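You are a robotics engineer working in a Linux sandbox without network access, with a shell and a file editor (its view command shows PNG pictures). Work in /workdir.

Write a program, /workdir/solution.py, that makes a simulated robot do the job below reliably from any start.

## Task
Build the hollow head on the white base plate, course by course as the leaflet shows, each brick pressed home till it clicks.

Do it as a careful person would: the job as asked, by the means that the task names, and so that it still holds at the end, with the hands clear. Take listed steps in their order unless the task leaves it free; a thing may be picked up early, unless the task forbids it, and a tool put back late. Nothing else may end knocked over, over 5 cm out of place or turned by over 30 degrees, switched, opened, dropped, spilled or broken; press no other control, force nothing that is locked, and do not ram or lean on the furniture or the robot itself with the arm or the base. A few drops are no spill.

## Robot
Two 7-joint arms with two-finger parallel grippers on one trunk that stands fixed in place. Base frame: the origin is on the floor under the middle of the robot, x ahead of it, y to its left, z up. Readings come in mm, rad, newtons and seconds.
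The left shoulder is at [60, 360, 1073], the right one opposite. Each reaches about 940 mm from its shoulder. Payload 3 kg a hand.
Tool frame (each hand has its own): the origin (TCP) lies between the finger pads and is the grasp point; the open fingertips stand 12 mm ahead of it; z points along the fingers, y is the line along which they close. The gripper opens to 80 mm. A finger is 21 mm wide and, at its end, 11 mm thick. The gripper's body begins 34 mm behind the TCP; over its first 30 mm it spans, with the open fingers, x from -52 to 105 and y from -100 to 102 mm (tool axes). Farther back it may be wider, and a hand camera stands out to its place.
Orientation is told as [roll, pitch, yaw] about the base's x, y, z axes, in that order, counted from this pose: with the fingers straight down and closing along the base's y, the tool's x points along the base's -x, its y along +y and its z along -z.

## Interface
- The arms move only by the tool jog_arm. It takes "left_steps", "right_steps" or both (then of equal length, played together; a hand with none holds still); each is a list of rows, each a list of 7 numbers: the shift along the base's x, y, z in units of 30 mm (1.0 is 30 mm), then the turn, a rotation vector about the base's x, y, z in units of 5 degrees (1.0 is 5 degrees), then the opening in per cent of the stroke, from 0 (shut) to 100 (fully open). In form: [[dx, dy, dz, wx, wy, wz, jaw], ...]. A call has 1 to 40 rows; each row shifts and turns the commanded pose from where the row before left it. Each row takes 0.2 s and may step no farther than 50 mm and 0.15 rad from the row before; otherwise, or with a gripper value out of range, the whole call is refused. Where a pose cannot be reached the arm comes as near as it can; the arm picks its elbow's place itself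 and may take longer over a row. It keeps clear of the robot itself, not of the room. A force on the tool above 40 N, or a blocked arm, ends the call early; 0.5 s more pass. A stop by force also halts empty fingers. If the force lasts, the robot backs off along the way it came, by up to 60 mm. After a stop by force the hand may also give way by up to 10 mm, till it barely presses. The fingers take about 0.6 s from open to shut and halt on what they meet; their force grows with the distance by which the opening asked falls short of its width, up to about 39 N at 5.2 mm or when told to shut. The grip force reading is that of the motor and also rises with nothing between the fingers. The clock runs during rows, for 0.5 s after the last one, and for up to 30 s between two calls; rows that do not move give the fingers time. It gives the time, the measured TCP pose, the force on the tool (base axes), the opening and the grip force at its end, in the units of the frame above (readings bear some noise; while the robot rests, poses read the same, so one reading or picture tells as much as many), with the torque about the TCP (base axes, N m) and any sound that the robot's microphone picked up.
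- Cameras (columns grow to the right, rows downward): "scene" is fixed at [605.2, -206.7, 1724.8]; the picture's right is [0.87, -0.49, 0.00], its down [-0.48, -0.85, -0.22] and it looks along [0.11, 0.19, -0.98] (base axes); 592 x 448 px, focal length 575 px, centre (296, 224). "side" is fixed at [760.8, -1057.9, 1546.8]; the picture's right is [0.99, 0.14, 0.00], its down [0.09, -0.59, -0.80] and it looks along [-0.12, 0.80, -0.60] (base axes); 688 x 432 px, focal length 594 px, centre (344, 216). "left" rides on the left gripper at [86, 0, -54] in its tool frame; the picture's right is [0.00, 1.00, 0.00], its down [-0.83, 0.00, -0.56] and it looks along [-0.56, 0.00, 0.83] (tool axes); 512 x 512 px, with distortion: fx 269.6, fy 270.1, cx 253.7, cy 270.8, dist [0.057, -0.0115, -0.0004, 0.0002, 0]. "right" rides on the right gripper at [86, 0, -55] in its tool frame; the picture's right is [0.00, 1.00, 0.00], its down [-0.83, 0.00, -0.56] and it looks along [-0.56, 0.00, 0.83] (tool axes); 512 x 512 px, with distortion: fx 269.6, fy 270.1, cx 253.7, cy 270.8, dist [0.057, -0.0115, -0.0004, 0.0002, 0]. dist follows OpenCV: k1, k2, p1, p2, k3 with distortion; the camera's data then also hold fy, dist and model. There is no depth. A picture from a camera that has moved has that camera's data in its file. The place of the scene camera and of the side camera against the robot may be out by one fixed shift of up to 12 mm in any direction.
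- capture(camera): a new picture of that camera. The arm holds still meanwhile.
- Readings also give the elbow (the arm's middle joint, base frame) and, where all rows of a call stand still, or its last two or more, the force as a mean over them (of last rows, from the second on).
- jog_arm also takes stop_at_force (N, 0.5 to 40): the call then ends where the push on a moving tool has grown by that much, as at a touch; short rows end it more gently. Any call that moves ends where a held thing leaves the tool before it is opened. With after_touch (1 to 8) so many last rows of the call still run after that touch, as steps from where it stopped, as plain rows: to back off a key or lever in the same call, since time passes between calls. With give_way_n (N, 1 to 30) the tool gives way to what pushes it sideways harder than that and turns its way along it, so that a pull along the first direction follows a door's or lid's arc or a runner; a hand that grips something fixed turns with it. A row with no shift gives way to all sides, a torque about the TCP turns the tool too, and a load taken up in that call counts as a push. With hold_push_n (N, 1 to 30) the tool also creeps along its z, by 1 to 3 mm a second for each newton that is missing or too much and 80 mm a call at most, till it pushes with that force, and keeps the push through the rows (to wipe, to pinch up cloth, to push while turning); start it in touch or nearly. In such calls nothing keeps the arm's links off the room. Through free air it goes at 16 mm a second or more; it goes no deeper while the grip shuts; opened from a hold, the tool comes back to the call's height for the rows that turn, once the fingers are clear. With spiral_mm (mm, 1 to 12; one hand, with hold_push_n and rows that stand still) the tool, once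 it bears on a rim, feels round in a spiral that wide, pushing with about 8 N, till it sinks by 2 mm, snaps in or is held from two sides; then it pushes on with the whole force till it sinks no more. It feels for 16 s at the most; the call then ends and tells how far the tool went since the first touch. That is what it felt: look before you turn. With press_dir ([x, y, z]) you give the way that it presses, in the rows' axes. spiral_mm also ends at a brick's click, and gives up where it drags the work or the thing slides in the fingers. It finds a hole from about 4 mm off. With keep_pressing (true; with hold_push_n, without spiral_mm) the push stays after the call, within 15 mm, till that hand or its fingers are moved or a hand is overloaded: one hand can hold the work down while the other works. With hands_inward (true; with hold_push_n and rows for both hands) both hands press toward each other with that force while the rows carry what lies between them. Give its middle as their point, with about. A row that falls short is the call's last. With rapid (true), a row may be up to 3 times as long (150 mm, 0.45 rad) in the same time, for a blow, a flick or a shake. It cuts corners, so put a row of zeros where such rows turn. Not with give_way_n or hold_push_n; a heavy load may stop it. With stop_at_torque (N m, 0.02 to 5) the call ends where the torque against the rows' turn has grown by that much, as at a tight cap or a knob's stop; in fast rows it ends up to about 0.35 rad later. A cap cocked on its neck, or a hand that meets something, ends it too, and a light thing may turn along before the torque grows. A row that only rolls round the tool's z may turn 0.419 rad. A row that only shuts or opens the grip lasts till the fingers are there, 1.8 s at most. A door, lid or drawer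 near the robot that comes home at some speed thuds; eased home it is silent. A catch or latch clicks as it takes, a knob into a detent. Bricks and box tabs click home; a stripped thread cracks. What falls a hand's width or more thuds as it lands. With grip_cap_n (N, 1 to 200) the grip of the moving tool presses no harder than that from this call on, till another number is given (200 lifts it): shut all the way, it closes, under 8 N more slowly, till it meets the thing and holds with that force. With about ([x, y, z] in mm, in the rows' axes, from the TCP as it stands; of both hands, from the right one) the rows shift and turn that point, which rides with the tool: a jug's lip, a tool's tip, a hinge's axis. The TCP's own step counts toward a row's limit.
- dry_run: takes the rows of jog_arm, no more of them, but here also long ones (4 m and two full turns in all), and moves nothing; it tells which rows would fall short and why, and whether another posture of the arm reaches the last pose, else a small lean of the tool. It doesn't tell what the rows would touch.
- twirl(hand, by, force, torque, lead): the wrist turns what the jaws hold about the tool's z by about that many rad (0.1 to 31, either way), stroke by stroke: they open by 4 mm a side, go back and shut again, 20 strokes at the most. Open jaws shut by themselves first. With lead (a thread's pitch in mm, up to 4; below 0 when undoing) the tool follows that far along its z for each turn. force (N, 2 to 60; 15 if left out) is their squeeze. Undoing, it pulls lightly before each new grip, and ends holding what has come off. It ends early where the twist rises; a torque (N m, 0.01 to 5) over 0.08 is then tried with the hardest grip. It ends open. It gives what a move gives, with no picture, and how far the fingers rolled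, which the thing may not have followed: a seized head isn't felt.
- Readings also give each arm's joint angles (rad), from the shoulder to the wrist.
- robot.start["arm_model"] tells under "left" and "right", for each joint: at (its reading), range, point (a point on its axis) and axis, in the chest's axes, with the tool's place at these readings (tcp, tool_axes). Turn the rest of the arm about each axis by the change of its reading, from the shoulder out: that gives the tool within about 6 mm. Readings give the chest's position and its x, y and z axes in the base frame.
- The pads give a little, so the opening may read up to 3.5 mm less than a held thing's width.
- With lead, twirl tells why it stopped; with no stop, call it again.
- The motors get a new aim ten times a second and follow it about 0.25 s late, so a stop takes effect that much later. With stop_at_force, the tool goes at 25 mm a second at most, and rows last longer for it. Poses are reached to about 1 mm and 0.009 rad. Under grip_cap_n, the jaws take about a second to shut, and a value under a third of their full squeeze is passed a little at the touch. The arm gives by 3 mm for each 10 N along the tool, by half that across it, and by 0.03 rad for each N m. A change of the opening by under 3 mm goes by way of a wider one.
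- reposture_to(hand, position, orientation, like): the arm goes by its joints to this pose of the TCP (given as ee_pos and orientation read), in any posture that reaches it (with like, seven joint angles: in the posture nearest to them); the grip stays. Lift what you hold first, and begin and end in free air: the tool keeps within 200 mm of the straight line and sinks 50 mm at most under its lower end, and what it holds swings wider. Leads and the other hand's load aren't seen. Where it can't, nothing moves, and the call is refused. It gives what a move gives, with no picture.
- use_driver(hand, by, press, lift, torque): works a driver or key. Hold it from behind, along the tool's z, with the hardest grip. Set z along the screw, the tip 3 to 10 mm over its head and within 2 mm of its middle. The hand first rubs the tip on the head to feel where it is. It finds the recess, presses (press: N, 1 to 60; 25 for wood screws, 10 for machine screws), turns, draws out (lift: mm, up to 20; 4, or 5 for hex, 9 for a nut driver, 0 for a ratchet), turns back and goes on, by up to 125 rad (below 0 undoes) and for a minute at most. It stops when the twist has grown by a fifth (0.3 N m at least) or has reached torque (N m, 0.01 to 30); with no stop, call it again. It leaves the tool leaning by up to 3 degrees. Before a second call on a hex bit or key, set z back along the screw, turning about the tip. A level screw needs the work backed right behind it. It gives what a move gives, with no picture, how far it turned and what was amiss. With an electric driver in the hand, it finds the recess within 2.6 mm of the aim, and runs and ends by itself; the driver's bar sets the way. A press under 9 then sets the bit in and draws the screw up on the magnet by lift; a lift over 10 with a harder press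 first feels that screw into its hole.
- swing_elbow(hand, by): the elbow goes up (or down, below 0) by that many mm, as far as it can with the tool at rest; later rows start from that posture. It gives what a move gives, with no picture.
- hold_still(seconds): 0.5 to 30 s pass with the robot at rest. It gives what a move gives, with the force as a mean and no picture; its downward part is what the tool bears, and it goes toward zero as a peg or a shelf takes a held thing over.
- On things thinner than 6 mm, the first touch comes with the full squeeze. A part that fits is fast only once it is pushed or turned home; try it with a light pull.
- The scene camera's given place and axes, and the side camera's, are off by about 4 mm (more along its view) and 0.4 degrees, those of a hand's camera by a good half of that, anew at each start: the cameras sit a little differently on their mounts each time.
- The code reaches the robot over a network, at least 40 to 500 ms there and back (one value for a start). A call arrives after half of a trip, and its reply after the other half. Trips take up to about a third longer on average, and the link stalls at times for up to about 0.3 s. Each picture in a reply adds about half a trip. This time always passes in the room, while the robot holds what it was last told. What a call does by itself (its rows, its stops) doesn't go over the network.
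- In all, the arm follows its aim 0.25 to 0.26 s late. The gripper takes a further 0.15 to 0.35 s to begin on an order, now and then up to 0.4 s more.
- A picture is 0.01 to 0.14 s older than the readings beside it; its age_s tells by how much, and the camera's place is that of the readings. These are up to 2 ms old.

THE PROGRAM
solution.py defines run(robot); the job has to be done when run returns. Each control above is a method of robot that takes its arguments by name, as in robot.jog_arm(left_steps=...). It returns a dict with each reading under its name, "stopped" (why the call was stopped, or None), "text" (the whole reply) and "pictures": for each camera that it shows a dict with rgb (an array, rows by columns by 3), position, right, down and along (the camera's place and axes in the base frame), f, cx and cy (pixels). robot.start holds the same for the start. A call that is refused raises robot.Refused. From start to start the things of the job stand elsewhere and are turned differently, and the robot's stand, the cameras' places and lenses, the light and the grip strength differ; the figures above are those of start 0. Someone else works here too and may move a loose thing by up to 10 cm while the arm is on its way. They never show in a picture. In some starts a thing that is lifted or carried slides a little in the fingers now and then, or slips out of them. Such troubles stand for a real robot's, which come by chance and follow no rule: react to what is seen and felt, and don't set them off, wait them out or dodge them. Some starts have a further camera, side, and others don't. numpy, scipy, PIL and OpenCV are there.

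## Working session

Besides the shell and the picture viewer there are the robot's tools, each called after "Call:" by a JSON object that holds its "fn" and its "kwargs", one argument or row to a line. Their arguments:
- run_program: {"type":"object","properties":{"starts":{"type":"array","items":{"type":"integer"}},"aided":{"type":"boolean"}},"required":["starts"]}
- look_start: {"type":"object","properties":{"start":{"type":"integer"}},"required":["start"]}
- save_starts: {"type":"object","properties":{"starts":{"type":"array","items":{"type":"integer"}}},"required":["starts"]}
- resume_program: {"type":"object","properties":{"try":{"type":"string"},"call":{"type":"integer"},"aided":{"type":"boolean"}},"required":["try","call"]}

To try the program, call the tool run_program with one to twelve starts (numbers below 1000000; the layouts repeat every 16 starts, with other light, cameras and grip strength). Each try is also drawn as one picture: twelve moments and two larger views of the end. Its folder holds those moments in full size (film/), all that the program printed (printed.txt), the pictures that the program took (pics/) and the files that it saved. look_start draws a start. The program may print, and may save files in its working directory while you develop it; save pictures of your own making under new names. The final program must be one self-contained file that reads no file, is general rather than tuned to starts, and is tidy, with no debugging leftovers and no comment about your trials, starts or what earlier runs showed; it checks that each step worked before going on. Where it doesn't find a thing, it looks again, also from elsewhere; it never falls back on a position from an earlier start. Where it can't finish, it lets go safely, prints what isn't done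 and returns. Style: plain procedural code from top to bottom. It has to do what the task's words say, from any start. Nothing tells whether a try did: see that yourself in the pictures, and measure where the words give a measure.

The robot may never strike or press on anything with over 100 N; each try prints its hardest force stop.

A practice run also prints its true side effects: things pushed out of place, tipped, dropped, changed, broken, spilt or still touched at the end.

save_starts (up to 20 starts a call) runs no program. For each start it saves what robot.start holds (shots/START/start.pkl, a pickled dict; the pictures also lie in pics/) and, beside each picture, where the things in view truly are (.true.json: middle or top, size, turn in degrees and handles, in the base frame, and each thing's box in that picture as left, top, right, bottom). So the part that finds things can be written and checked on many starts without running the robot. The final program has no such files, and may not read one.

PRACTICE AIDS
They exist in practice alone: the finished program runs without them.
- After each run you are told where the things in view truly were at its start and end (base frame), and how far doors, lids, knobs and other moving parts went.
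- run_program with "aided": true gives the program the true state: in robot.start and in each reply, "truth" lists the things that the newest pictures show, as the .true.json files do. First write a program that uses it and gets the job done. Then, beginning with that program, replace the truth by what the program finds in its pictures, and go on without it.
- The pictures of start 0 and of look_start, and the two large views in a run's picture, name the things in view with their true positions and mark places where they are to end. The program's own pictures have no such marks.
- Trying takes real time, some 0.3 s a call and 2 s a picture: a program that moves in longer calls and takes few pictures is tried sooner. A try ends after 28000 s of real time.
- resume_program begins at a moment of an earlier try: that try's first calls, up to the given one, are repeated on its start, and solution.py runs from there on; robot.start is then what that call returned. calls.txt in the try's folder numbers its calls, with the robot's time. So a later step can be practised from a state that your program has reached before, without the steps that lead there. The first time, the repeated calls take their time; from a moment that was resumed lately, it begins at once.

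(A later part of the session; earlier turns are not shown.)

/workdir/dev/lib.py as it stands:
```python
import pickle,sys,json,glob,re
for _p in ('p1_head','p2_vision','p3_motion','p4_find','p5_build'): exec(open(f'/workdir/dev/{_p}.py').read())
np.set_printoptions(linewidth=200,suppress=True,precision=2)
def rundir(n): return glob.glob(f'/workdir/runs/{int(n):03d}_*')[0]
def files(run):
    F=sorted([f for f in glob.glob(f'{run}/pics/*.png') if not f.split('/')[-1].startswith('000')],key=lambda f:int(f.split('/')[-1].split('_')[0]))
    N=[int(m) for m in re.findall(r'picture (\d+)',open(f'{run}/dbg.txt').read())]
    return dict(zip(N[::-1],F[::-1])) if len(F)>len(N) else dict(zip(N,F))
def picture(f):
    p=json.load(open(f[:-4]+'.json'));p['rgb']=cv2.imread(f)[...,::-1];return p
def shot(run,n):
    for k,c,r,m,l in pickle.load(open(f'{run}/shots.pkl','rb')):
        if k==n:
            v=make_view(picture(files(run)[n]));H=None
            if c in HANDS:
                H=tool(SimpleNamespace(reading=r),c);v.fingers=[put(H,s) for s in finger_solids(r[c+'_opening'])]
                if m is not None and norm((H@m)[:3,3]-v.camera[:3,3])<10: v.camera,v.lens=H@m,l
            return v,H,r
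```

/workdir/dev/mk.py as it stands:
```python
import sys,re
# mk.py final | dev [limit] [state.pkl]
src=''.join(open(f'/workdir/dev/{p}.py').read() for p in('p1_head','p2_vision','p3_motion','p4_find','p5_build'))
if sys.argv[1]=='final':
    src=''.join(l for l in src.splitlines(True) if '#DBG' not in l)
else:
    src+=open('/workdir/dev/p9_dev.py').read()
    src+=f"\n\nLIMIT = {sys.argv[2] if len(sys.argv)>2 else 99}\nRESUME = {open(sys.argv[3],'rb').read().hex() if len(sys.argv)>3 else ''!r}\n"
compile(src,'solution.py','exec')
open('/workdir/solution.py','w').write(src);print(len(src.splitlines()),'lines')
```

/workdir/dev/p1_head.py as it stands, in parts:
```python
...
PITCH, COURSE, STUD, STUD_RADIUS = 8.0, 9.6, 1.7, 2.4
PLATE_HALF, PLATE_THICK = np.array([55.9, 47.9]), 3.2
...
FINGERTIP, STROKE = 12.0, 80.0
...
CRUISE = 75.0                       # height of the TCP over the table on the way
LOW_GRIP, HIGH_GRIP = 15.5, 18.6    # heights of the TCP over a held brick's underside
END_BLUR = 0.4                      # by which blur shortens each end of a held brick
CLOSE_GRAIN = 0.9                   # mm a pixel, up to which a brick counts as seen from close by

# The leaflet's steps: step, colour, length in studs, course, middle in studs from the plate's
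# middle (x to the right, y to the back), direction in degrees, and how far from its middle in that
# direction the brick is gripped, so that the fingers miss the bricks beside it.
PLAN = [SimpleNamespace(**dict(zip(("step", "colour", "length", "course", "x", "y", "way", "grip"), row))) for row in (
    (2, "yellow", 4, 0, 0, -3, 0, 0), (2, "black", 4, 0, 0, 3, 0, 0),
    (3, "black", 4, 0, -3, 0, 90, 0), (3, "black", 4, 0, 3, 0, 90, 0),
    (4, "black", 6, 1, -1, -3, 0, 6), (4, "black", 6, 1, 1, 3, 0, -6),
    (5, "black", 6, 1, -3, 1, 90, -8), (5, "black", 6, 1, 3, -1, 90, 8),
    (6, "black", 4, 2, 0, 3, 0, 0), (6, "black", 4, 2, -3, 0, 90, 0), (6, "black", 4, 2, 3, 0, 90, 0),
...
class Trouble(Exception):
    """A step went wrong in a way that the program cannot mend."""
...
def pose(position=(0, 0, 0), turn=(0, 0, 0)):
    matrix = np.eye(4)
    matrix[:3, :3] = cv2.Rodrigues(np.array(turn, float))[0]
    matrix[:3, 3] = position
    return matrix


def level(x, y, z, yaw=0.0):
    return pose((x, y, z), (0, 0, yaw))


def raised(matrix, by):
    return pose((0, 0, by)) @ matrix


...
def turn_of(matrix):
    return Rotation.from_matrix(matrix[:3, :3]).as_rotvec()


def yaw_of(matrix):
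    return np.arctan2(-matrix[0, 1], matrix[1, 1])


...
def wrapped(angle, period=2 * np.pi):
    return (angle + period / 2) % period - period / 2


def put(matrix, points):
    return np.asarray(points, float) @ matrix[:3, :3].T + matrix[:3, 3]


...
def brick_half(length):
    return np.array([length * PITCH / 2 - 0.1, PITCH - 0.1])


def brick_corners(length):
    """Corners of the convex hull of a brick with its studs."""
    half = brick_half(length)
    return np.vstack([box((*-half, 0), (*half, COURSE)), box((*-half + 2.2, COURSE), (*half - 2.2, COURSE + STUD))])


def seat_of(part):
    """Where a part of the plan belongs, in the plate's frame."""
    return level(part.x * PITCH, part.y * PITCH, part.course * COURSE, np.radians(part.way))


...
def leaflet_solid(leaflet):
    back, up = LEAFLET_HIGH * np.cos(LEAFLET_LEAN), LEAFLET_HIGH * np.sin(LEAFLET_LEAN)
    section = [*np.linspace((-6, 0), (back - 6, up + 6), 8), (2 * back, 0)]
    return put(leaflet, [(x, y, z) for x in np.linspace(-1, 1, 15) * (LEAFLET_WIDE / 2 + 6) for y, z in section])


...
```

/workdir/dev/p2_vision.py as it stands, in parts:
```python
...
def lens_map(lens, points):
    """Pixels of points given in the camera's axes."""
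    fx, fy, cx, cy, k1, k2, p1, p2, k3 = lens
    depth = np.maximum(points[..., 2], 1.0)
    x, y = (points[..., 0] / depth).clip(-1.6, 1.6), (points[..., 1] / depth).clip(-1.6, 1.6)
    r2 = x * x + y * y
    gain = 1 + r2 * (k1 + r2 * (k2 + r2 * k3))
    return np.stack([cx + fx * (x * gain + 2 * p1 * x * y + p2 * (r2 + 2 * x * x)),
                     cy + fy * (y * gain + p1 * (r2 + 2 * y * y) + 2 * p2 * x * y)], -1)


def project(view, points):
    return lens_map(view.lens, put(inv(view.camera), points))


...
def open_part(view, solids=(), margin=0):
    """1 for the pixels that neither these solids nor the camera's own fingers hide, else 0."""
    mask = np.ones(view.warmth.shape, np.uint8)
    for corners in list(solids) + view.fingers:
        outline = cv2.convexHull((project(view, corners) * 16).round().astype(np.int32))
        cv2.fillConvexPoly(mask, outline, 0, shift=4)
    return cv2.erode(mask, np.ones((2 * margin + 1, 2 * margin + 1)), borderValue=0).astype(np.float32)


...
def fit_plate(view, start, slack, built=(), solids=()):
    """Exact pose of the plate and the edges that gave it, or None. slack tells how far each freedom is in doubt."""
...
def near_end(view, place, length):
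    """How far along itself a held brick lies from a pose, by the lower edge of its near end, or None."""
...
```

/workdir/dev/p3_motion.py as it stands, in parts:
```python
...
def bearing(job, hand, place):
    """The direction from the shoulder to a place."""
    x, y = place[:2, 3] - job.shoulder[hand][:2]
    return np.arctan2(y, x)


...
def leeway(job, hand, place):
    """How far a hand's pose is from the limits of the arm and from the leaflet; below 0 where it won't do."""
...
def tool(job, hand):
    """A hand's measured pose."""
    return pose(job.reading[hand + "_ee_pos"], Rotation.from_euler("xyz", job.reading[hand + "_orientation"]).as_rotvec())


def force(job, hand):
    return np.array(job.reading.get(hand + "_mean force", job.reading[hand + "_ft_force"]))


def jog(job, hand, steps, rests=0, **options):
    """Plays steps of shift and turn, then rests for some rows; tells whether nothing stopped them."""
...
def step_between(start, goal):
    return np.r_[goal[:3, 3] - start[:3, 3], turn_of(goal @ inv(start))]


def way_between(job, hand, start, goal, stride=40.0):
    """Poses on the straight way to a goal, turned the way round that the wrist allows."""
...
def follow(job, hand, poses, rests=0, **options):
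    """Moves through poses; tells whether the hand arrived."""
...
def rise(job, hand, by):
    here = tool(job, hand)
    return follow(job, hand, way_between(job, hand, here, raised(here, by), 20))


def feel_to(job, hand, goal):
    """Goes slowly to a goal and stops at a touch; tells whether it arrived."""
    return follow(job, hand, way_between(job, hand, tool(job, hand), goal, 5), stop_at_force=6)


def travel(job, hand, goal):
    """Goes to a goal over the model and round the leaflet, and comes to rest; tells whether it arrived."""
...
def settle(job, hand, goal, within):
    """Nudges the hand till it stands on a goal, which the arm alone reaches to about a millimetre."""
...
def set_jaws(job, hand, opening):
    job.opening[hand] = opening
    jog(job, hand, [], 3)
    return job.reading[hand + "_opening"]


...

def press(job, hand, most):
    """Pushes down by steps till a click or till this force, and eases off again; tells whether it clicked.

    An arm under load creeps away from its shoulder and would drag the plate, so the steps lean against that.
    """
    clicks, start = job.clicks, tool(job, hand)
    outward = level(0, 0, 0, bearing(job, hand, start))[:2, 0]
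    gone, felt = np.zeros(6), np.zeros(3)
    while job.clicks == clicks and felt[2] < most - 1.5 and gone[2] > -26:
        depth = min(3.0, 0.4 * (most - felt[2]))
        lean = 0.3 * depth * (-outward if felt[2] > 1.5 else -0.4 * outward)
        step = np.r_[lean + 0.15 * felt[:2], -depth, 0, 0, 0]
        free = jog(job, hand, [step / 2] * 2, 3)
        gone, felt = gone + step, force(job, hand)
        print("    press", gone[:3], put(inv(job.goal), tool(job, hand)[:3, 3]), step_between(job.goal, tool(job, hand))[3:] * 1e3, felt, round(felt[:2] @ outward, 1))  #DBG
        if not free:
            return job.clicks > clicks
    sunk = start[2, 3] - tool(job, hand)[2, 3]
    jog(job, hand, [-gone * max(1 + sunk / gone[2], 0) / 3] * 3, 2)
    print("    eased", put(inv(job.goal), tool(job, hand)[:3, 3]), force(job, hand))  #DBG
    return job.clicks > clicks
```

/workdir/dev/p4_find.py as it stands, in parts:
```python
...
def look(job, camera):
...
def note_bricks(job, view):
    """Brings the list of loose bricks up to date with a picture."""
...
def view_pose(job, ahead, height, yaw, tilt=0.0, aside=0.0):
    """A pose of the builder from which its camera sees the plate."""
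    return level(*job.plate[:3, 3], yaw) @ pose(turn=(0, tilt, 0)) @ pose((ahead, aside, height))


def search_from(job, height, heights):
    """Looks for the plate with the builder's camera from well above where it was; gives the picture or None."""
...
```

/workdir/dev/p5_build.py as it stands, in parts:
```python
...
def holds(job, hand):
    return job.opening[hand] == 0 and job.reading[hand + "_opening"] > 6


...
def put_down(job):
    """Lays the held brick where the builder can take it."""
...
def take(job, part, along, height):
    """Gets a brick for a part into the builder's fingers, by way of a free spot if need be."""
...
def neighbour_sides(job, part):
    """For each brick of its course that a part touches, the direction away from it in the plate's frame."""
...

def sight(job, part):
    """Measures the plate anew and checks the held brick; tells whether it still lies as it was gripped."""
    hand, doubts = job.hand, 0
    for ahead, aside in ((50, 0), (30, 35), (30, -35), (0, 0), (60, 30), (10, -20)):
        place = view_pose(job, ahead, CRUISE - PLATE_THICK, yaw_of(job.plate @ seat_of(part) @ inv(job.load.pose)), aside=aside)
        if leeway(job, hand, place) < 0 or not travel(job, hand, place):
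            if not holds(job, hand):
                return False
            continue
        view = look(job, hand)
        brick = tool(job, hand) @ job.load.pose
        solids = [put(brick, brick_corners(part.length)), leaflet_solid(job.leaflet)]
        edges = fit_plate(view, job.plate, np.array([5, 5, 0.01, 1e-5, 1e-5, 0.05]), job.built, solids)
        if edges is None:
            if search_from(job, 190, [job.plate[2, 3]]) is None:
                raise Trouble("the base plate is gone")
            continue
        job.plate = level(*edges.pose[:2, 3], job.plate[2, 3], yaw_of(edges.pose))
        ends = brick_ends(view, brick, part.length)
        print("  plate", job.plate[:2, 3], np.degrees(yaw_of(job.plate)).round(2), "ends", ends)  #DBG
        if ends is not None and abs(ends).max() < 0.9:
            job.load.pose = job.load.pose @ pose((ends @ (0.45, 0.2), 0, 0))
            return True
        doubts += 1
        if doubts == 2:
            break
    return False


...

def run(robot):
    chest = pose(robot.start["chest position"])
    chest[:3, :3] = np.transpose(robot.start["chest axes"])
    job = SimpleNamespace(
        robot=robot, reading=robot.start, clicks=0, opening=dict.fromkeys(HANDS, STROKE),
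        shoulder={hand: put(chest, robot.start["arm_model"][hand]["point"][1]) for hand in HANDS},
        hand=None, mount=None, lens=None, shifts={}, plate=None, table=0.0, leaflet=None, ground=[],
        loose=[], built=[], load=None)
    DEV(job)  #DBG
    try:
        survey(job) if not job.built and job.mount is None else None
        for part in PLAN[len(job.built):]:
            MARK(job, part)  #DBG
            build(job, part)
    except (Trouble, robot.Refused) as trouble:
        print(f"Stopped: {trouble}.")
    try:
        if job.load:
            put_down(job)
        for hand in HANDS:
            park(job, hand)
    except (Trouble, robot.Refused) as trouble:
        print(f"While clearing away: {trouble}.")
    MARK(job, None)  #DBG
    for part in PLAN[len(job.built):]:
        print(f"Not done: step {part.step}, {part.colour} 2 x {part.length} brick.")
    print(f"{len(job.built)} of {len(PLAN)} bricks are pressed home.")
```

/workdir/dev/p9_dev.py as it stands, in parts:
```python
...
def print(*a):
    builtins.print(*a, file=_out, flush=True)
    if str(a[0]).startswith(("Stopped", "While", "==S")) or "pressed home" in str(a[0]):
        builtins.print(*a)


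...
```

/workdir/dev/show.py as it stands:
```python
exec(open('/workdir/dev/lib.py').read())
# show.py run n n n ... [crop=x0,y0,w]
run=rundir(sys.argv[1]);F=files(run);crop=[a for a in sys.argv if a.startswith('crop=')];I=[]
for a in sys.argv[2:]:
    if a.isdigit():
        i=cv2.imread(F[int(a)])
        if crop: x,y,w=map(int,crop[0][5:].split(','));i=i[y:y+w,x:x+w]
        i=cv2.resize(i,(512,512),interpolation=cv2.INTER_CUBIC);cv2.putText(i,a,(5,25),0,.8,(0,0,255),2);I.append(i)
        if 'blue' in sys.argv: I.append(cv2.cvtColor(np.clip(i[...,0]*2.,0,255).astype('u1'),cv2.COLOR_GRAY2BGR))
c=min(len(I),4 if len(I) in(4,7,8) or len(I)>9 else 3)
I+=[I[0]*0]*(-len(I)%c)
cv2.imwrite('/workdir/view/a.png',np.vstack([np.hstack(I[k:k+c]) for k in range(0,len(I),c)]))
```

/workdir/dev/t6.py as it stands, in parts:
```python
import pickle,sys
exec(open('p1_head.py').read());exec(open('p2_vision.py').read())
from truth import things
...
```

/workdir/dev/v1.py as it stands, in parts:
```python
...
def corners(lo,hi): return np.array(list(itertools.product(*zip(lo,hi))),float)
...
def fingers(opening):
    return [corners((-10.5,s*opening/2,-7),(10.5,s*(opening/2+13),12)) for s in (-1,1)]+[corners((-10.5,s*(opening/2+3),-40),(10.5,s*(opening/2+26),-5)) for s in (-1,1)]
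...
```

View /workdir/view/b.png

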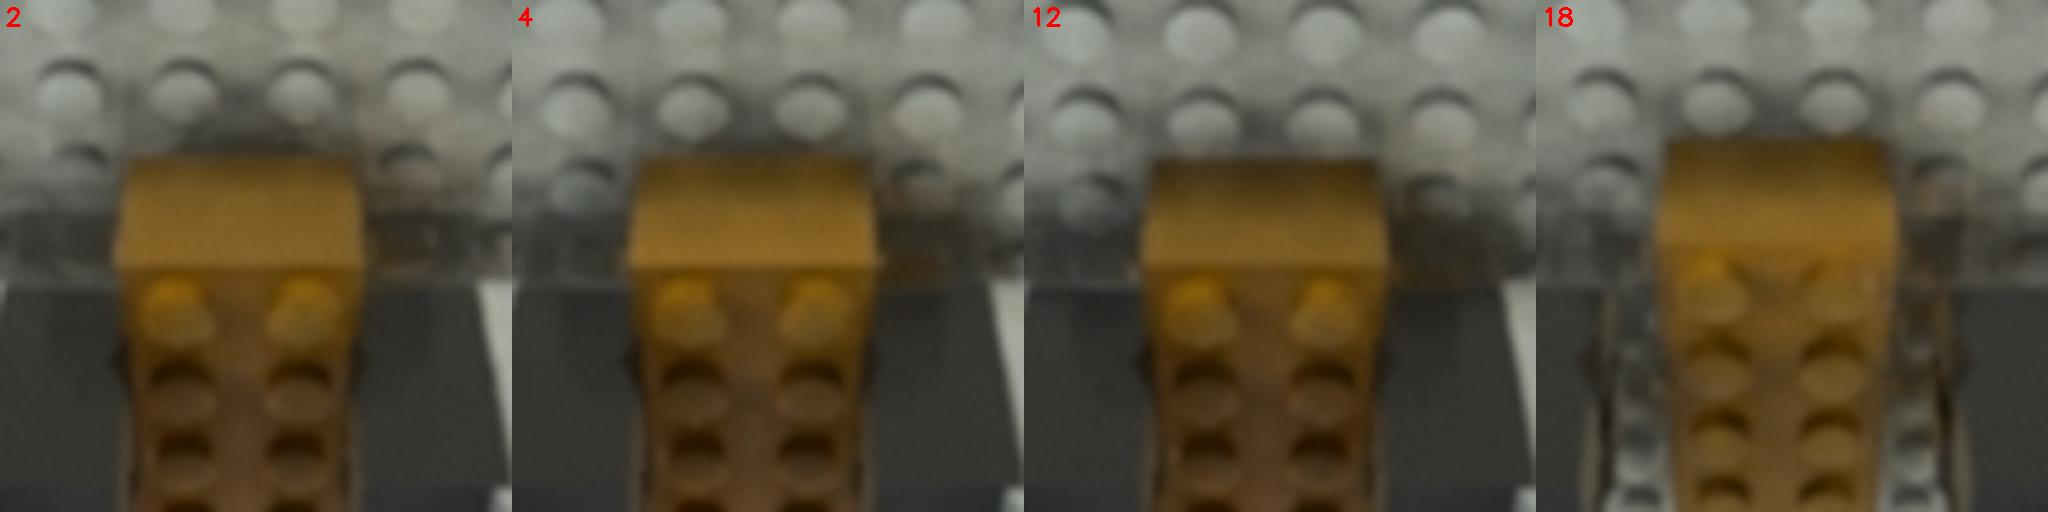

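View /workdir/view/a.png

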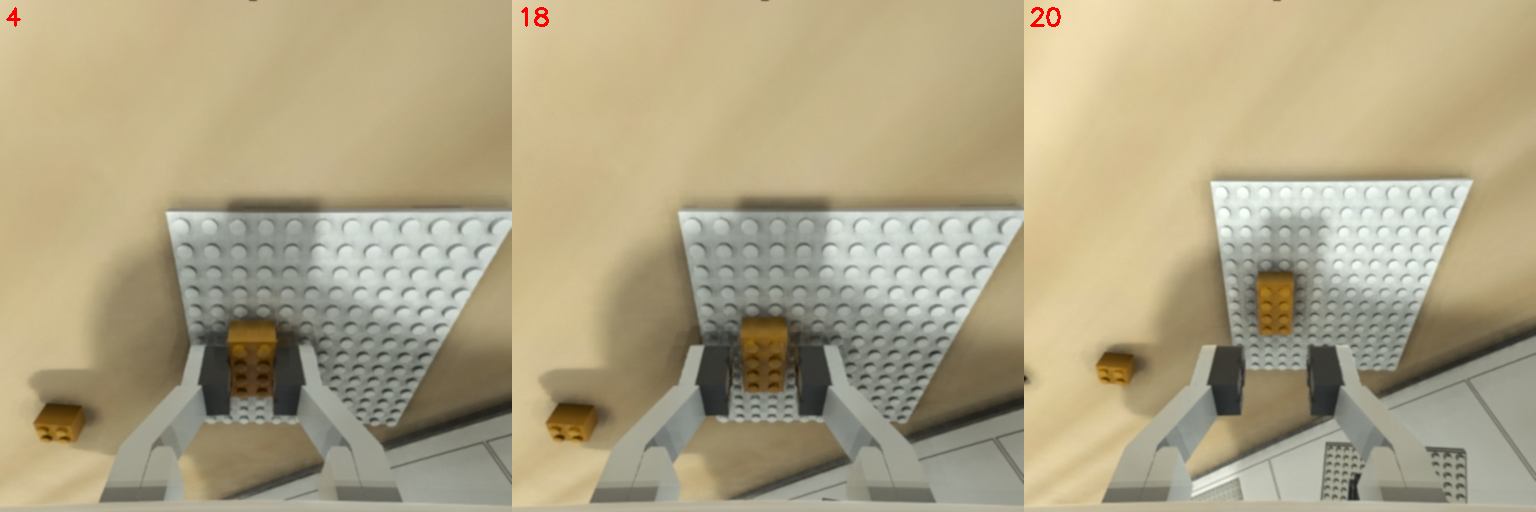

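```bash
cd /workdir/dev; python3 - <<'EOF'
s=open('p5_build.py').read()
i=s.index('def sight(job');j=s.index('def run(robot)')
s=s[:i]+'''def refit_plate(job, view):
    """Brings the plate's pose up to date with a picture of the builder's; gives the pose as seen, or None."""
    solids = [leaflet_solid(job.leaflet)]
    if job.load:
        solids.append(put(tool(job, job.hand) @ job.load.pose, brick_corners(job.load.brick.length)))
    edges = fit_plate(view, job.plate, np.array([5, 5, 1, 0.01, 0.01, 0.05]), job.built, solids)
    if edges is None:
        return None
    job.plate = level(*edges.pose[:2, 3], job.plate[2, 3], yaw_of(edges.pose))
    return edges.pose


def sight(job, part):
    """Finds the plate anew and measures the held brick; tells whether it still lies as it was gripped."""
    hand, doubts = job.hand, 0
    for ahead, aside in ((50, 0), (30, 35), (30, -35), (0, 0), (60, 30), (10, -20)):
        yaw = yaw_of(job.plate @ seat_of(part) @ inv(job.load.pose))
        place = view_pose(job, ahead, CRUISE - PLATE_THICK, yaw, aside=aside)
        there = leeway(job, hand, place) > 0 and travel(job, hand, place)
        if not holds(job, hand) or doubts == 2:
            break
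        if not there:
            continue
        view = look(job, hand)
        if refit_plate(job, view) is None:
            if search_from(job, 190, [job.plate[2, 3]]) is None:
                raise Trouble("the base plate is gone")
            continue
        shift = near_end(view, tool(job, hand) @ job.load.pose, part.length)
        print("  plate", job.plate[:2, 3], np.degrees(yaw_of(job.plate)).round(2), "end", shift)  #DBG
        if shift is not None and abs(shift) < 1.5:
            job.load.pose = job.load.pose @ pose((shift, 0, 0))
            return True
        doubts += 1
    return False


def seat_offset(job, part):
    """The held brick's shift and turn from its seat, as a new picture shows them, or None."""
    plate = refit_plate(job, look(job, job.hand))
    if plate is None or not holds(job, job.hand):
        return None
    off = step_between(plate @ seat_of(part), tool(job, job.hand) @ job.load.pose)
    print("    off", off[:3] @ tool(job, job.hand)[:3, :3], off[3:] * 1e3, force(job, job.hand), job.plate[:2, 3])  #DBG
    return off


def touch_beside(job, part, away, height):
    """Rests the held brick on studs beside its seat, which shows how high it lies in the fingers.

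    Gives its offset from the seat, or None where it comes to rest at another height.
    """
    hand = job.hand
    goal = pose(away + (0, 0, height)) @ job.plate @ seat_of(part) @ inv(job.load.pose)
    if not travel(job, hand, raised(goal, job.table + CRUISE - goal[2, 3])) or not feel_to(job, hand, raised(goal, 2)):
        return None
    for count in range(5):
        jog(job, hand, [np.array([0, 0, -0.5 if count else -1.5, 0, 0, 0])] * 2, 3)
        if force(job, hand)[2] > 1.2:
            break
    off = seat_offset(job, part)
    if off is None or abs(off[2] - height) > 1.3:
        return None
    ray = job.mount[:3, 3] - put(job.load.pose, (-brick_half(part.length)[0], 0, 0))
    cure = np.array([ray[0] / ray[2], 0, 1]) * (height - off[2])
    job.load.pose = pose(cure) @ job.load.pose
    off[:3] += tool(job, hand)[:3, :3] @ cure
    return off


def seek(job, part, off, height, sinks):
    """Lifts the held brick and lands it again round its seat, till it sinks under a height; gives its offset or None.

    The arm moves in steps coarser than the play of the studs, so this takes a few landings.
    """
    hand, aim = job.hand, None
    for along, across in SEEK:
        push = np.array([0, 0, GIVE * max(force(job, hand)[2], 0)])
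        new_aim = tool(job, hand)[:3, :3] @ (along, across, 0) + (0, 0, height - 1.5)
        shift = new_aim - (off[:3] - push if aim is None else 0.4 * aim + 0.6 * (off[:3] - push))
        lift, aim = 1.6 + push[2], new_aim
        up, over = np.array([0, 0, 1, 0, 0, 0]), np.r_[shift[:2], 0, -0.6 * off[3:]]
        if not jog(job, hand, [lift * up, 0 * up, over, 0 * up] + [(shift[2] - lift) / 2 * up] * 2, 3):
            return None
        off = seat_offset(job, part)
        if off is None or off[2] < height - sinks:
            return off
    return None


def press_on_top(job, part):
    """Presses a brick that lies loose on its place with the shut fingertips; tells whether it clicked."""
    hand = job.hand
    top = level(*(job.plate @ seat_of(part))[:3, 3] + (0, 0, COURSE + STUD + FINGERTIP), yaw_of(tool(job, hand)))
    job.goal = top  #DBG
    follow(job, hand, way_between(job, hand, tool(job, hand), raised(top, 8), 10))
    set_jaws(job, hand, 0)
    settle(job, hand, raised(top, 2.5), 0.7)
    return press(job, hand, 36)


def set_between(job, part):
    """Feeds a brick, held by its top, into the gap between two others and presses it home from above."""
    hand = job.hand
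    off = touch_beside(job, part, 3.5 * job.plate[:3, 0], COURSE + STUD)
    off = None if off is None else seek(job, part, off, COURSE, 0.7)
    if off is None:
        return False
    place = raised(tool(job, hand), -off[2])
    feel_to(job, hand, raised(place, 3.2))
    seat_offset(job, part)  #DBG
    set_jaws(job, hand, 24)
    job.load = None
    feel_to(job, hand, raised(place, -1))
    set_jaws(job, hand, 14.5)
    set_jaws(job, hand, 24)
    look(job, hand)  #DBG
    if press_on_top(job, part):
        return True
    raise Trouble("the brick between the eyes did not click")


def set_on_studs(job, part, away):
    """Sets the held brick on its studs and presses it home; tells whether it clicked."""
    hand = job.hand
    off = touch_beside(job, part, 2.2 * job.plate[:3, :2] @ np.sign(away), STUD)
    off = None if off is None else seek(job, part, off, STUD, 0.2)
    job.goal = job.plate @ seat_of(part) @ inv(job.load.pose)  #DBG
    if off is None or not press(job, hand, 37):
        return False
    job.held_aside -= 0.5 * off[:3] @ tool(job, hand)[:3, 1]
    set_jaws(job, hand, 22)
    job.load = None
    return True


def build(job, part):
    """Takes a brick for a part of the plan and sets it, with new tries where that fails."""
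    hand, sides = job.hand, neighbour_sides(job, part)
    away = sum(sides) if sides else np.array([part.x, part.y])
    for _ in range(6):
        turn = max((0, np.pi), key=lambda turn: -abs(wrapped(yaw_of(job.plate @ seat_of(part)) + turn - bearing(job, hand, job.plate)))
                   + min(leeway(job, hand, job.plate @ seat_of(part) @ level(0, 0, LOW_GRIP, turn)), 0))
        take(job, part, part.grip * np.cos(turn), LOW_GRIP if away.any() else HIGH_GRIP)
        held = job.load.pose
        job.load.pose = pose((held[0, 3], job.held_aside, held[2, 3]), (0, turn_of(held @ level(0, 0, 0, -yaw_of(held)))[1], 0))
        seat = SimpleNamespace(**{**vars(part), "way": part.way + np.degrees(turn)})
        for _ in range(2):
            if not sight(job, seat):
                break
            done = set_on_studs(job, seat, away) if away.any() else set_between(job, seat)
            rise(job, hand, job.table + CRUISE - tool(job, hand)[2, 3])
            if done:
                job.built.append(part)
                return
        if holds(job, hand):
            put_down(job)
        else:
            print("  lost it")  #DBG
            job.load = None
            set_jaws(job, hand, 40)
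            note_bricks(job, look(job, hand))
    raise Trouble(f"a {part.colour} 2 x {part.length} brick would not click")


'''+s[j:]
s=s.replace("loose=[], built=[], load=None)","loose=[], built=[], load=None, held_aside=0.0)")
open('p5_build.py','w').write(s)
s=open('p1_head.py').read()
s=s.replace("END_BLUR = 0.4                      # by which blur shortens each end of a held brick\n","GIVE = 0.55                         # mm by which the arm gives way to each newton from below\n")
s=s.replace("\n# The leaflet's steps","""
# Where the landings of a held brick are aimed, along it and across it from its seat.
SEEK = [(0, 0)] * 4 + [(0.4, 0), (-0.4, 0), (0, 0.3), (0, -0.3), (0.8, 0), (-0.8, 0), (0.3, 0.3), (-0.3, -0.3),
                       (0.3, -0.3), (-0.3, 0.3), (0, 0), (0, 0)]

# The leaflet's steps""")
open('p1_head.py','w').write(s)
s=open('p3_motion.py').read()
i=s.index('def press(')
s=s[:i]+'''def press(job, hand, most):
    """Pushes down by steps till a click or till this force, and eases off again; tells whether it clicked.

    An arm under load creeps away from its shoulder and tips, so the steps lean against that.
    """
    clicks, start = job.clicks, tool(job, hand)
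    outward = level(0, 0, 0, bearing(job, hand, start))[:2, 0]
    gone, felt = np.zeros(6), force(job, hand)
    while job.clicks == clicks and felt[2] < most - 1.2 and gone[2] > -28:
        depth = min(4.0, 0.8 * GIVE * (most - felt[2]))
        lean = -depth * outward * (0.3 if felt[2] > 1.2 else 0.15)
        step = np.r_[lean + 0.15 * felt[:2], -depth, step_between(tool(job, hand), start)[3:]]
        free = jog(job, hand, [step / 2] * 2, 3)
        gone, felt = gone + step, force(job, hand)
        print("    press", gone[:3], put(inv(job.goal), tool(job, hand)[:3, 3]), step_between(job.goal, tool(job, hand))[3:] * 1e3, felt)  #DBG
        if not free:
            return job.clicks > clicks
    sunk = start[2, 3] - tool(job, hand)[2, 3]
    jog(job, hand, [-gone * max(1 + sunk / gone[2], 0) / 3] * 3, 2)
    print("    eased", put(inv(job.goal), tool(job, hand)[:3, 3]), force(job, hand))  #DBG
    return job.clicks > clicks


'''
open('p3_motion.py','w').write(s)
EOF
python3 mk.py dev 6 ../runs/008_start6/state0.pkl
```

```text
1171 lines
```

Call:
{"fn": "resume_program", "kwargs": {
  "try": "008_start6",
  "call": 49
}}

```text
start 6: the program ran to its end; ended at 619 s after 228 calls; force stops 0; side effects: none; picture: runs/017_start6/film.png
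truly, at the start (base frame, mm): white base plate middle [552.0, -12.0, 742.0], turned 1.0 degrees; black two-by-four brick middle [647.0, -246.0, 746.0], turned 56.0 degrees; yellow two-by-four brick middle [385.0, 182.0, 746.0], turned 166.0 degrees; black two-by-four brick middle [745.0, -191.0, 746.0], turned -1.0 degrees; black two-by-four brick middle [837.0, -224.0, 746.0], turned -129.0 degrees; black two-by-six brick middle [511.0, 155.0, 746.0], turned -119.0 degrees; black two-by-six brick middle [619.0, -182.0, 746.0], turned -47.0 degrees; black two-by-six brick middle [445.0, 158.0, 746.0], turned 33.0 degrees; black two-by-six brick middle [517.0, -171.0, 746.0], turned -44.0 degrees; black two-by-four brick middle [665.0, -121.0, 746.0], turned 16.0 degrees; black two-by-four brick middle [403.0, 3.0, 746.0], turned 112.0 degrees; black two-by-four brick middle [424.0, -62.0, 746.0], turned -20.0 degrees; yellow two-by-two brick middle [372.0, -29.0, 746.0], turned -41.0 degrees; black two-by-two brick middle [316.0, 36.0, 746.0], turned 154.0 degrees; yellow two-by-two brick middle [664.0, -50.0, 746.0], turned -11.0 degrees; black two-by-four brick middle [380.0, 68.0, 746.0], turned -49.0 degrees
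truly, at the end (base frame, mm): white base plate middle [611.0, 63.0, 742.0], turned 0.0 degrees; black two-by-four brick middle [647.0, -246.0, 746.0], turned 56.0 degrees; yellow two-by-four brick middle [611.0, 39.0, 749.0], turned -180.0 degrees; black two-by-four brick middle [745.0, -191.0, 746.0], turned -1.0 degrees; black two-by-four brick middle [837.0, -224.0, 746.0], turned -129.0 degrees; black two-by-six brick middle [511.0, 155.0, 746.0], turned -119.0 degrees; black two-by-six brick middle [619.0, -182.0, 746.0], turned -47.0 degrees; black two-by-six brick middle [445.0, 158.0, 746.0], turned 33.0 degrees; black two-by-six brick middle [517.0, -171.0, 746.0], turned -44.0 degrees; black two-by-four brick middle [602.0, -44.0, 746.0], turned -37.0 degrees; black two-by-four brick middle [403.0, 3.0, 746.0], turned 112.0 degrees; black two-by-four brick middle [424.0, -62.0, 746.0], turned -20.0 degrees; yellow two-by-two brick middle [372.0, -29.0, 746.0], turned -41.0 degrees; black two-by-two brick middle [316.0, 36.0, 746.0], turned 154.0 degrees; yellow two-by-two brick middle [664.0, -50.0, 746.0], turned -11.0 degrees; black two-by-four brick middle [380.0, 68.0, 746.0], turned -49.0 degrees
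Stopped: a black 2 x 4 brick would not click.
1 of 18 bricks are pressed home.
```

```bash
cd /workdir; grep -v "picture" runs/017*/dbg.txt | cut -c1-170; cat runs/017*/printed.txt
```

```text
== part 0 yellow 4 call 0 t 90.2 loose 18 11:40:48
  seen yellow 4 [384.93 181.78] 165.0 0.5 opening 34.0
   settled 0 [-0.07 -0.62  0.5 ] [-1.04 -3.86  3.2 ]
  gripped 14.7 36.9 [  0.06  -0.65 -15.  ]
   plate [ 0.05 -0.18  0.46] [-3.72  0.15 -1.52] [1.   1.   1.   1.   0.98] 697 0.15
  plate [610.51  65.32] 0.49 end 0.4599999999999973
   plate [ 0.2  -0.25  0.34] [-3.25  1.02  0.76] [1.   1.   1.   0.33 1.  ] 401 0.22
    off [ 0.33 -1.72  1.28] [ 0.27 -3.02 -2.24] [-0.17  0.24  2.72] [610.72  65.07]
   plate [0.13 0.32 0.14] [-3.45 -0.03  0.13] [1.   1.   1.   0.42 1.  ] 405 0.19
    off [ 0.2  -0.14  1.69] [ 0.47 -1.96 -2.38] [-0.38  0.23  1.74] [610.84  65.39]
   plate [-0.13  0.11  0.26] [-2.28  0.09 -7.42] [1.   1.   1.   0.33 1.  ] 402 0.2
    off [0.11 0.15 1.3 ] [-0.71 -2.09  5.05] [ 0.42 -0.54  2.43] [610.72  65.5 ]
    press [-0.98  0.52 -4.  ] [0.17 0.1  1.52] [-4.98 -4.02  5.04] [-1.13  0.64 10.08]
    press [-2.18  1.22 -8.  ] [0.17 0.1  1.52] [-6.98 -6.03  4.04] [-1.18 -0.1  15.6 ]
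   ! None click
    press [ -3.4   1.8 -12. ] [ 0.08 -0.3   0.12] [ 0.01 -2.    5.03] [-1.54  2.82 22.41]
    eased [-0.22 -0.3   0.12] [-1.06  0.05  3.56]
== part 1 black 4 call 21 t 123.4 loose 17 11:41:26
  seen black 4 [ 664.98 -120.91] 16.5 0.9 opening 34.0
   settled 1 [-0.02  0.19 -0.3 ] [-1.35 -2.49 -0.02]
  gripped 14.5 36.9 [  0.07   0.15 -15.8 ]
   plate [-0.13 -1.98 -0.2 ] [ 2.39 -2.31  3.42] [1. 0. 1. 0. 1.] 109 0.16
search plate (array([610. ,  61. , 743.2]), np.float64(-0.0))
search plate (array([610. ,  64. , 743.2]), np.float64(-0.0))
   plate [ 0.82 -0.41  0.33] [ 4.34 -3.77  4.67] [1.   0.   1.   0.17 1.  ] 305 0.14
search plate (array([610. ,  64. , 743.2]), np.float64(-0.0))
   plate [ 0.57 -0.38  0.05] [ 1.24 -3.76  4.68] [1.   0.   0.83 0.   1.  ] 172 0.13
search plate (array([610. ,  61. , 743.2]), np.float64(-0.0))
search plate (array([610. ,  64. , 743.2]), np.float64(-0.0))
   plate [ 0.74 -0.6   0.4 ] [ 4.2  -2.52  2.85] [1.   0.   1.   0.25 1.  ] 277 0.14
search plate (array([610. ,  61. , 743.2]), np.float64(-0.0))
  put down at [599.81 -42.86 740.  ]
  seen black 4 [598.4  -42.01] 142.5 0.87 opening 34.0
   settled 0 [-0.7  -0.01  0.4 ] [ 3.97 -3.04  0.5 ]
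  gripped 14.6 36.9 [ -0.47  -0.28 -15.2 ]
   plate [0.41 2.35 0.15] [5.87 0.63 3.13] [1. 0. 1. 0. 1.] 91 0.13
search plate (array([610. ,  64. , 743.2]), np.float64(-0.0))
search plate (array([610. ,  61. , 743.2]), np.float64(-0.0))
   plate [0.62 2.4  0.62] [ 3.22 -4.59  2.77] [1.   0.   1.   0.08 1.  ] 298 0.14
search plate (array([610. ,  64. , 743.2]), np.float64(-0.0))
   plate [ 0.6  -0.62  0.18] [ 1.13 -0.25  1.97] [1. 0. 1. 0. 1.] 180 0.12
search plate (array([610. ,  64. , 743.2]), np.float64(-0.0))
search plate (array([610. ,  61. , 743.2]), np.float64(-0.0))
   plate [0.38 2.48 0.21] [ 3.63 -3.67  3.02] [1.   0.   1.   0.17 1.  ] 262 0.14
search plate (array([610. ,  61. , 743.2]), np.float64(-0.0))
  put down at [599.81 -42.86 740.  ]
  seen black 4 [599.98 -43.  ] 143.2 0.62 opening 34.0
   settled 1 [ 0.38 -0.5   0.5 ] [-2.81  4.59  0.59]
  gripped 14.5 37.2 [  0.51  -0.17 -15.  ]
   plate [ 0.51  2.12 -0.01] [7.48 0.45 1.41] [1. 0. 1. 0. 1.] 92 0.12
search plate (array([610. ,  61. , 743.2]), np.float64(-0.0))
search plate (array([610. ,  61. , 743.2]), np.float64(-0.0))
   plate [0.6  2.39 0.25] [ 3.92 -2.81  2.21] [1. 0. 1. 0. 1.] 290 0.12
search plate (array([610. ,  61. , 743.2]), np.float64(-0.0))
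   plate [ 0.46  2.39 -0.  ] [ 2.94 -2.06  2.46] [1.   0.   0.17 0.   1.  ] 165 0.13
search plate (array([610. ,  61. , 743.2]), np.float64(-0.0))
search plate (array([610. ,  61. , 743.2]), np.float64(-0.0))
   plate [0.82 2.34 0.36] [ 2.57 -3.65  3.82] [1.   0.   1.   0.17 1.  ] 269 0.15
search plate (array([610. ,  61. , 743.2]), np.float64(-0.0))
  put down at [599.81 -42.86 740.  ]
  seen black 4 [599.6  -44.51] 142.5 0.65 opening 34.0
   settled 3 [ 0.2   0.59 -0.1 ] [-2.8  -0.37 -0.5 ]
  gripped 14.6 36.3 [ -0.17   0.56 -15.6 ]
   plate [ 0.01  2.18 -0.84] [-0.49 -3.77  2.5 ] [1. 0. 1. 0. 1.] 88 0.18
search plate (array([610. ,  61. , 743.2]), np.float64(-0.0))
search plate (array([610. ,  64. , 743.2]), np.float64(-0.0))
   plate [ 0.9  -0.46  0.25] [ 4.03 -4.43  3.65] [1.   0.08 1.   0.33 1.  ] 330 0.14
search plate (array([610. ,  61. , 743.2]), np.float64(-0.0))
   plate [0.55 2.48 0.15] [ 1.57 -3.14  2.97] [1.   0.   0.08 0.   1.  ] 149 0.15
search plate (array([610. ,  64. , 743.2]), np.float64(-0.0))
search plate (array([610. ,  64. , 743.2]), np.float64(-0.0))
   plate [ 0.63 -0.36  0.12] [ 3.96 -2.43  1.81] [1.   0.   1.   0.33 1.  ] 288 0.14
search plate (array([610. ,  61. , 743.2]), np.float64(-0.0))
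  put down at [599.81 -42.86 740.  ]
  seen black 4 [600.45 -43.91] 142.5 0.57 opening 34.0
   settled 3 [-0.15 -0.01 -0.1 ] [ 2.8   0.37 -0.5 ]
  gripped 14.7 37.9 [ -0.14  -0.07 -15.6 ]
   plate [0.4  2.1  0.13] [6.18 0.02 2.41] [1. 0. 1. 0. 1.] 91 0.13
search plate (array([610. ,  64. , 743.2]), np.float64(-0.0))
search plate (array([610. ,  64. , 743.2]), np.float64(-0.0))
   plate [ 0.47 -0.4   0.38] [ 3.86 -3.36  2.62] [1.   0.   1.   0.25 1.  ] 321 0.13
search plate (array([610. ,  61. , 743.2]), np.float64(-0.0))
   plate [0.78 2.39 0.  ] [-0.66 -3.34  1.53] [1.   0.   0.67 0.   1.  ] 146 0.13
search plate (array([610. ,  64. , 743.2]), np.float64(-0.0))
search plate (array([610. ,  64. , 743.2]), np.float64(-0.0))
   plate [ 0.69 -0.58  0.35] [ 3.51 -3.3   3.21] [1.   0.   1.   0.33 1.  ] 282 0.13
search plate (array([610. ,  61. , 743.2]), np.float64(-0.0))
  put down at [599.81 -42.86 740.  ]
  seen black 4 [599.6  -41.24] 141.8 0.77 opening 34.0
   settled 0 [ 0.6  -0.74 -0.5 ] [ 1.57 -1.23 -5.59]
  gripped 14.5 36.9 [  1.01  -0.12 -15.9 ]
   plate [ 0.2   2.26 -0.12] [ 4.46  2.29 -1.94] [1. 0. 1. 0. 1.] 89 0.11
search plate (array([610. ,  61. , 743.2]), np.float64(-0.0))
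search plate (array([610. ,  64. , 743.2]), np.float64(-0.0))
   plate [ 0.74 -0.41  0.45] [ 4.78 -4.6   4.08] [1.   0.   1.   0.25 1.  ] 320 0.13
search plate (array([610. ,  61. , 743.2]), np.float64(-0.0))
   plate [0.53 2.63 0.13] [ 2.08 -2.34  2.83] [1.   0.   0.08 0.   1.  ] 154 0.12
search plate (array([610. ,  61. , 743.2]), np.float64(-0.0))
search plate (array([610. ,  61. , 743.2]), np.float64(-0.0))
   plate [0.7  2.49 0.4 ] [ 2.58 -4.34  4.31] [1.   0.   1.   0.08 1.  ] 256 0.14
search plate (array([610. ,  61. , 743.2]), np.float64(-0.0))
  put down at [599.81 -42.86 740.  ]
   short [ 2.55 -1.09  1.7  -0.   -0.   -0.01] ght_grip_force: 0.0
right_joint angles: [-0.997, -0.89, 0.457, 2.649, 0.358, 1.346, -0.784]
right_elbow: [-16.2, -171.3, 1329.4]
left joints allow a turn about the tool's z of: [4.189, -2.618]
chest position: [-0.2, -0.1, 1073.0]
chest axes: [[1.0, -0.0001, 0.0], [0.0001, 1.0, 0.0], [0.0, 0.0, 1.0]]
Stopped: a black 2 x 4 brick would not click.
Not done: step 2, black 2 x 4 brick.
Not done: step 3, black 2 x 4 brick.
Not done: step 3, black 2 x 4 brick.
Not done: step 4, black 2 x 6 brick.
Not done: step 4, black 2 x 6 brick.
Not done: step 5, black 2 x 6 brick.
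Not done: step 5, black 2 x 6 brick.
Not done: step 6, black 2 x 4 brick.
Not done: step 6, black 2 x 4 brick.
Not done: step 6, black 2 x 4 brick.
Not done: step 7, yellow 2 x 2 brick.
Not done: step 7, yellow 2 x 2 brick.
Not done: step 7, black 2 x 2 brick.
Not done: step 8, black 2 x 4 brick.
Not done: step 8, black 2 x 4 brick.
Not done: step 9, yellow 2 x 3 brick.
Not done: step 9, yellow 2 x 3 brick.
1 of 18 bricks are pressed home.
Stopped: a black 2 x 4 brick would not click.
1 of 18 bricks are pressed home.
```

```bash
cd /workdir/dev; grep picture ../runs/017*/dbg.txt | head -14 | tr '\n' ' '; python3 show.py 17 $(grep picture ../runs/017*/dbg.txt | sed -n '6,11p' | awk '{print $2}')
```

```text
  picture 2 left   picture 7 left   picture 11 left   picture 13 left   picture 15 left   picture 23 left   picture 29 left   picture 31 left   picture 33 left   picture 35 left   picture 37 left   picture 39 left   picture 41 left   picture 43 left 
```

View /workdir/view/a.png

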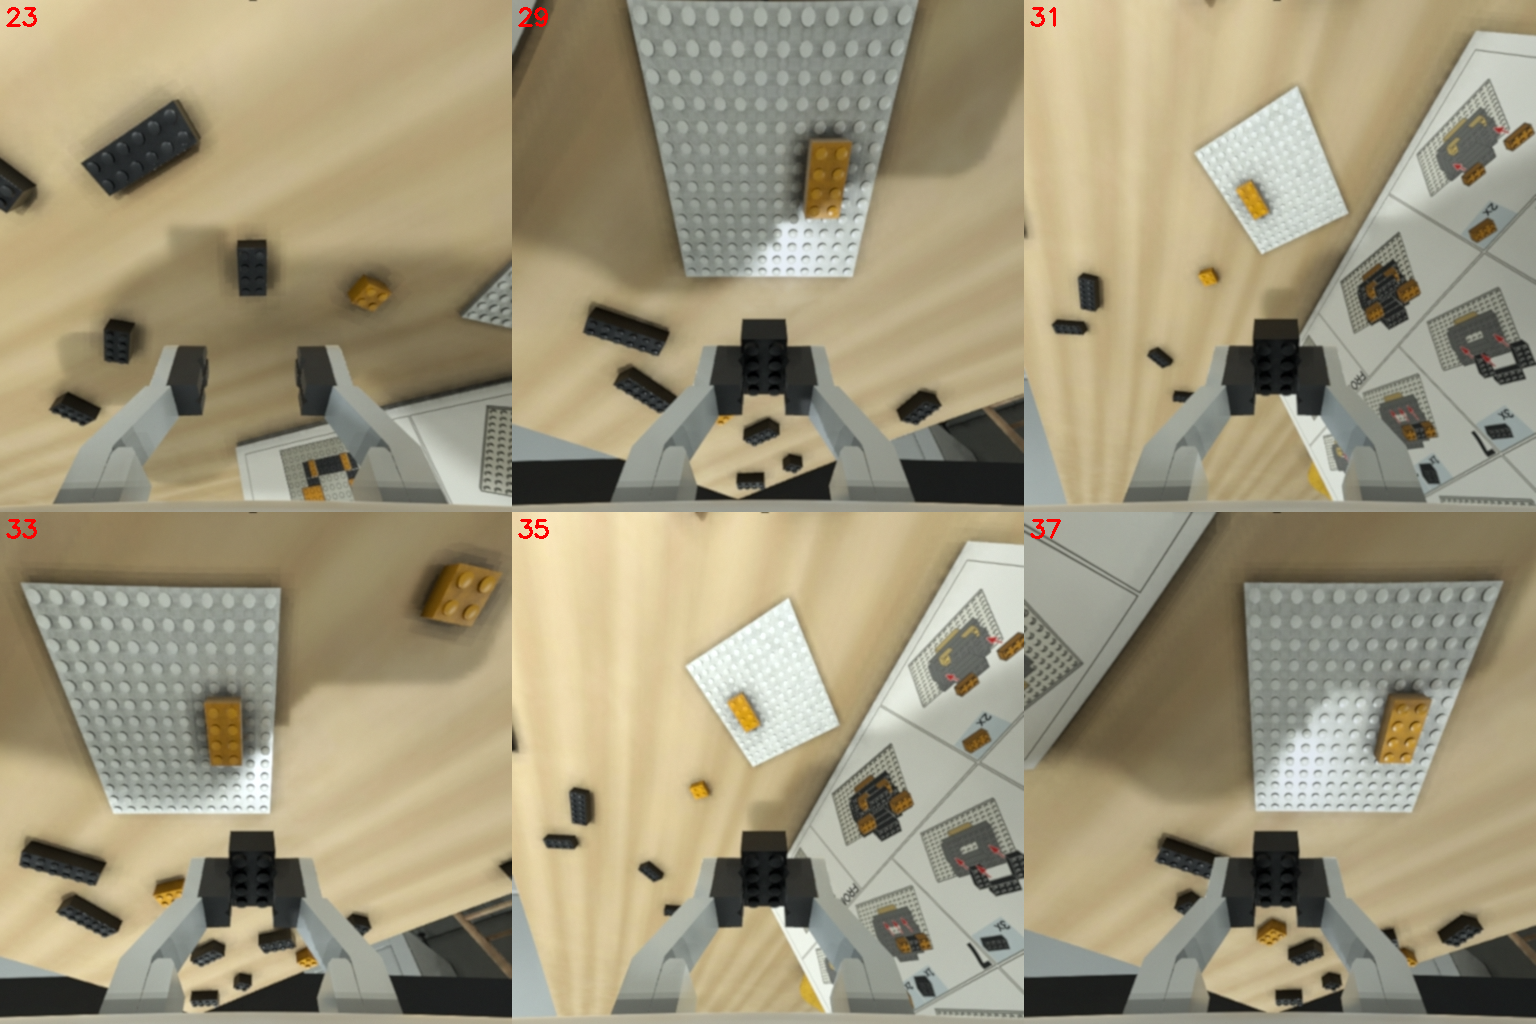

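```bash
cd /workdir/dev; python3 - <<'EOF'
s=open('p2_vision.py').read()
s=s.replace('''    depth = np.maximum(points[..., 2], 1.0)
    x, y = (points[..., 0] / depth).clip(-1.6, 1.6), (points[..., 1] / depth).clip(-1.6, 1.6)
    r2 = x * x + y * y
    gain = 1 + r2 * (k1 + r2 * (k2 + r2 * k3))
    return np.stack([cx + fx * (x * gain + 2 * p1 * x * y + p2 * (r2 + 2 * x * x)),
                     cy + fy * (y * gain + p1 * (r2 + 2 * y * y) + 2 * p2 * x * y)], -1)
''','''    depth = np.maximum(points[..., 2], 5.0)
    x, y = points[..., 0] / depth, points[..., 1] / depth
    r2 = np.minimum(x * x + y * y, 2.5)
    gain = 1 + r2 * (k1 + r2 * (k2 + r2 * k3)) + 2 * (p2 * x + p1 * y)
    return np.stack([cx + fx * (x * gain + p2 * r2), cy + fy * (y * gain + p1 * r2)], -1)
''')
s=s.replace('''        outline = cv2.convexHull((project(view, corners) * 16).round().astype(np.int32))
        cv2.fillConvexPoly(mask, outline, 0, shift=4)
''','''        ahead = corners[put(inv(view.camera), corners)[:, 2] > 5]
        if len(ahead):
            cv2.fillConvexPoly(mask, cv2.convexHull((project(view, ahead) * 16).round().astype(np.int32)), 0, shift=4)
''')
open('p2_vision.py','w').write(s)
EOF
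cat > u3.py <<'EOF'
exec(open('/workdir/dev/lib.py').read())
run=rundir(17);job=SimpleNamespace(**pickle.load(open(run+'/state1.pkl','rb')));I=[]
job.plate=level(610.6,63.3,743.2,.005)
for n in (29,31,33,37):
    v,H,r=shot(run,n);m=open_part(v,[leaflet_solid(job.leaflet)])
    fit_plate(v,job.plate,np.array([5,5,1,.01,.01,.05]),job.built,[leaflet_solid(job.leaflet)]);print(near_end(v,H@pose((.07,0,-15.8)),4))
    I.append((v.rgb[...,::-1]*(.5+.5*m[...,None])).astype('u1'))
cv2.imwrite('../view/a.png',np.hstack(I))
for p in PLAN:
    print([round(leeway(job,'left',job.plate@seat_of(p)@level(0,0,LOW_GRIP,t))) for t in(0,np.pi)],end=' ')
EOF
python3 u3.py
```

```text
   plate [0.39 0.33 0.18] [ 0.87 -0.26 -0.58] [1.   1.   1.   0.   0.95] 591 0.23
0.41999999999999726
   plate [-0.31 -0.14  0.12] [ 1.37 -3.97 -1.91] [1.   1.   1.   1.   0.48] 405 0.14
0.37999999999999723
   plate [0.4  0.06 0.6 ] [-1.35 -2.55 -0.97] [1.   1.   1.   1.   0.98] 653 0.17
0.4599999999999973
   plate [0.34 0.28 0.4 ] [ 5.69 -1.91 -1.32] [1.   1.   1.   1.   0.98] 653 0.19
0.4599999999999973
[17, 27] [-11, -1] [-26, 26] [-22, -5] [27, 37] [-11, -1] [-24, 26] [-23, 5] [-1, 9] [-26, 35] [-22, 5] [-28, 45] [-26, 24] [27, 37] [32, 42] [3, 13] [35, 45] [0, 10] 
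```

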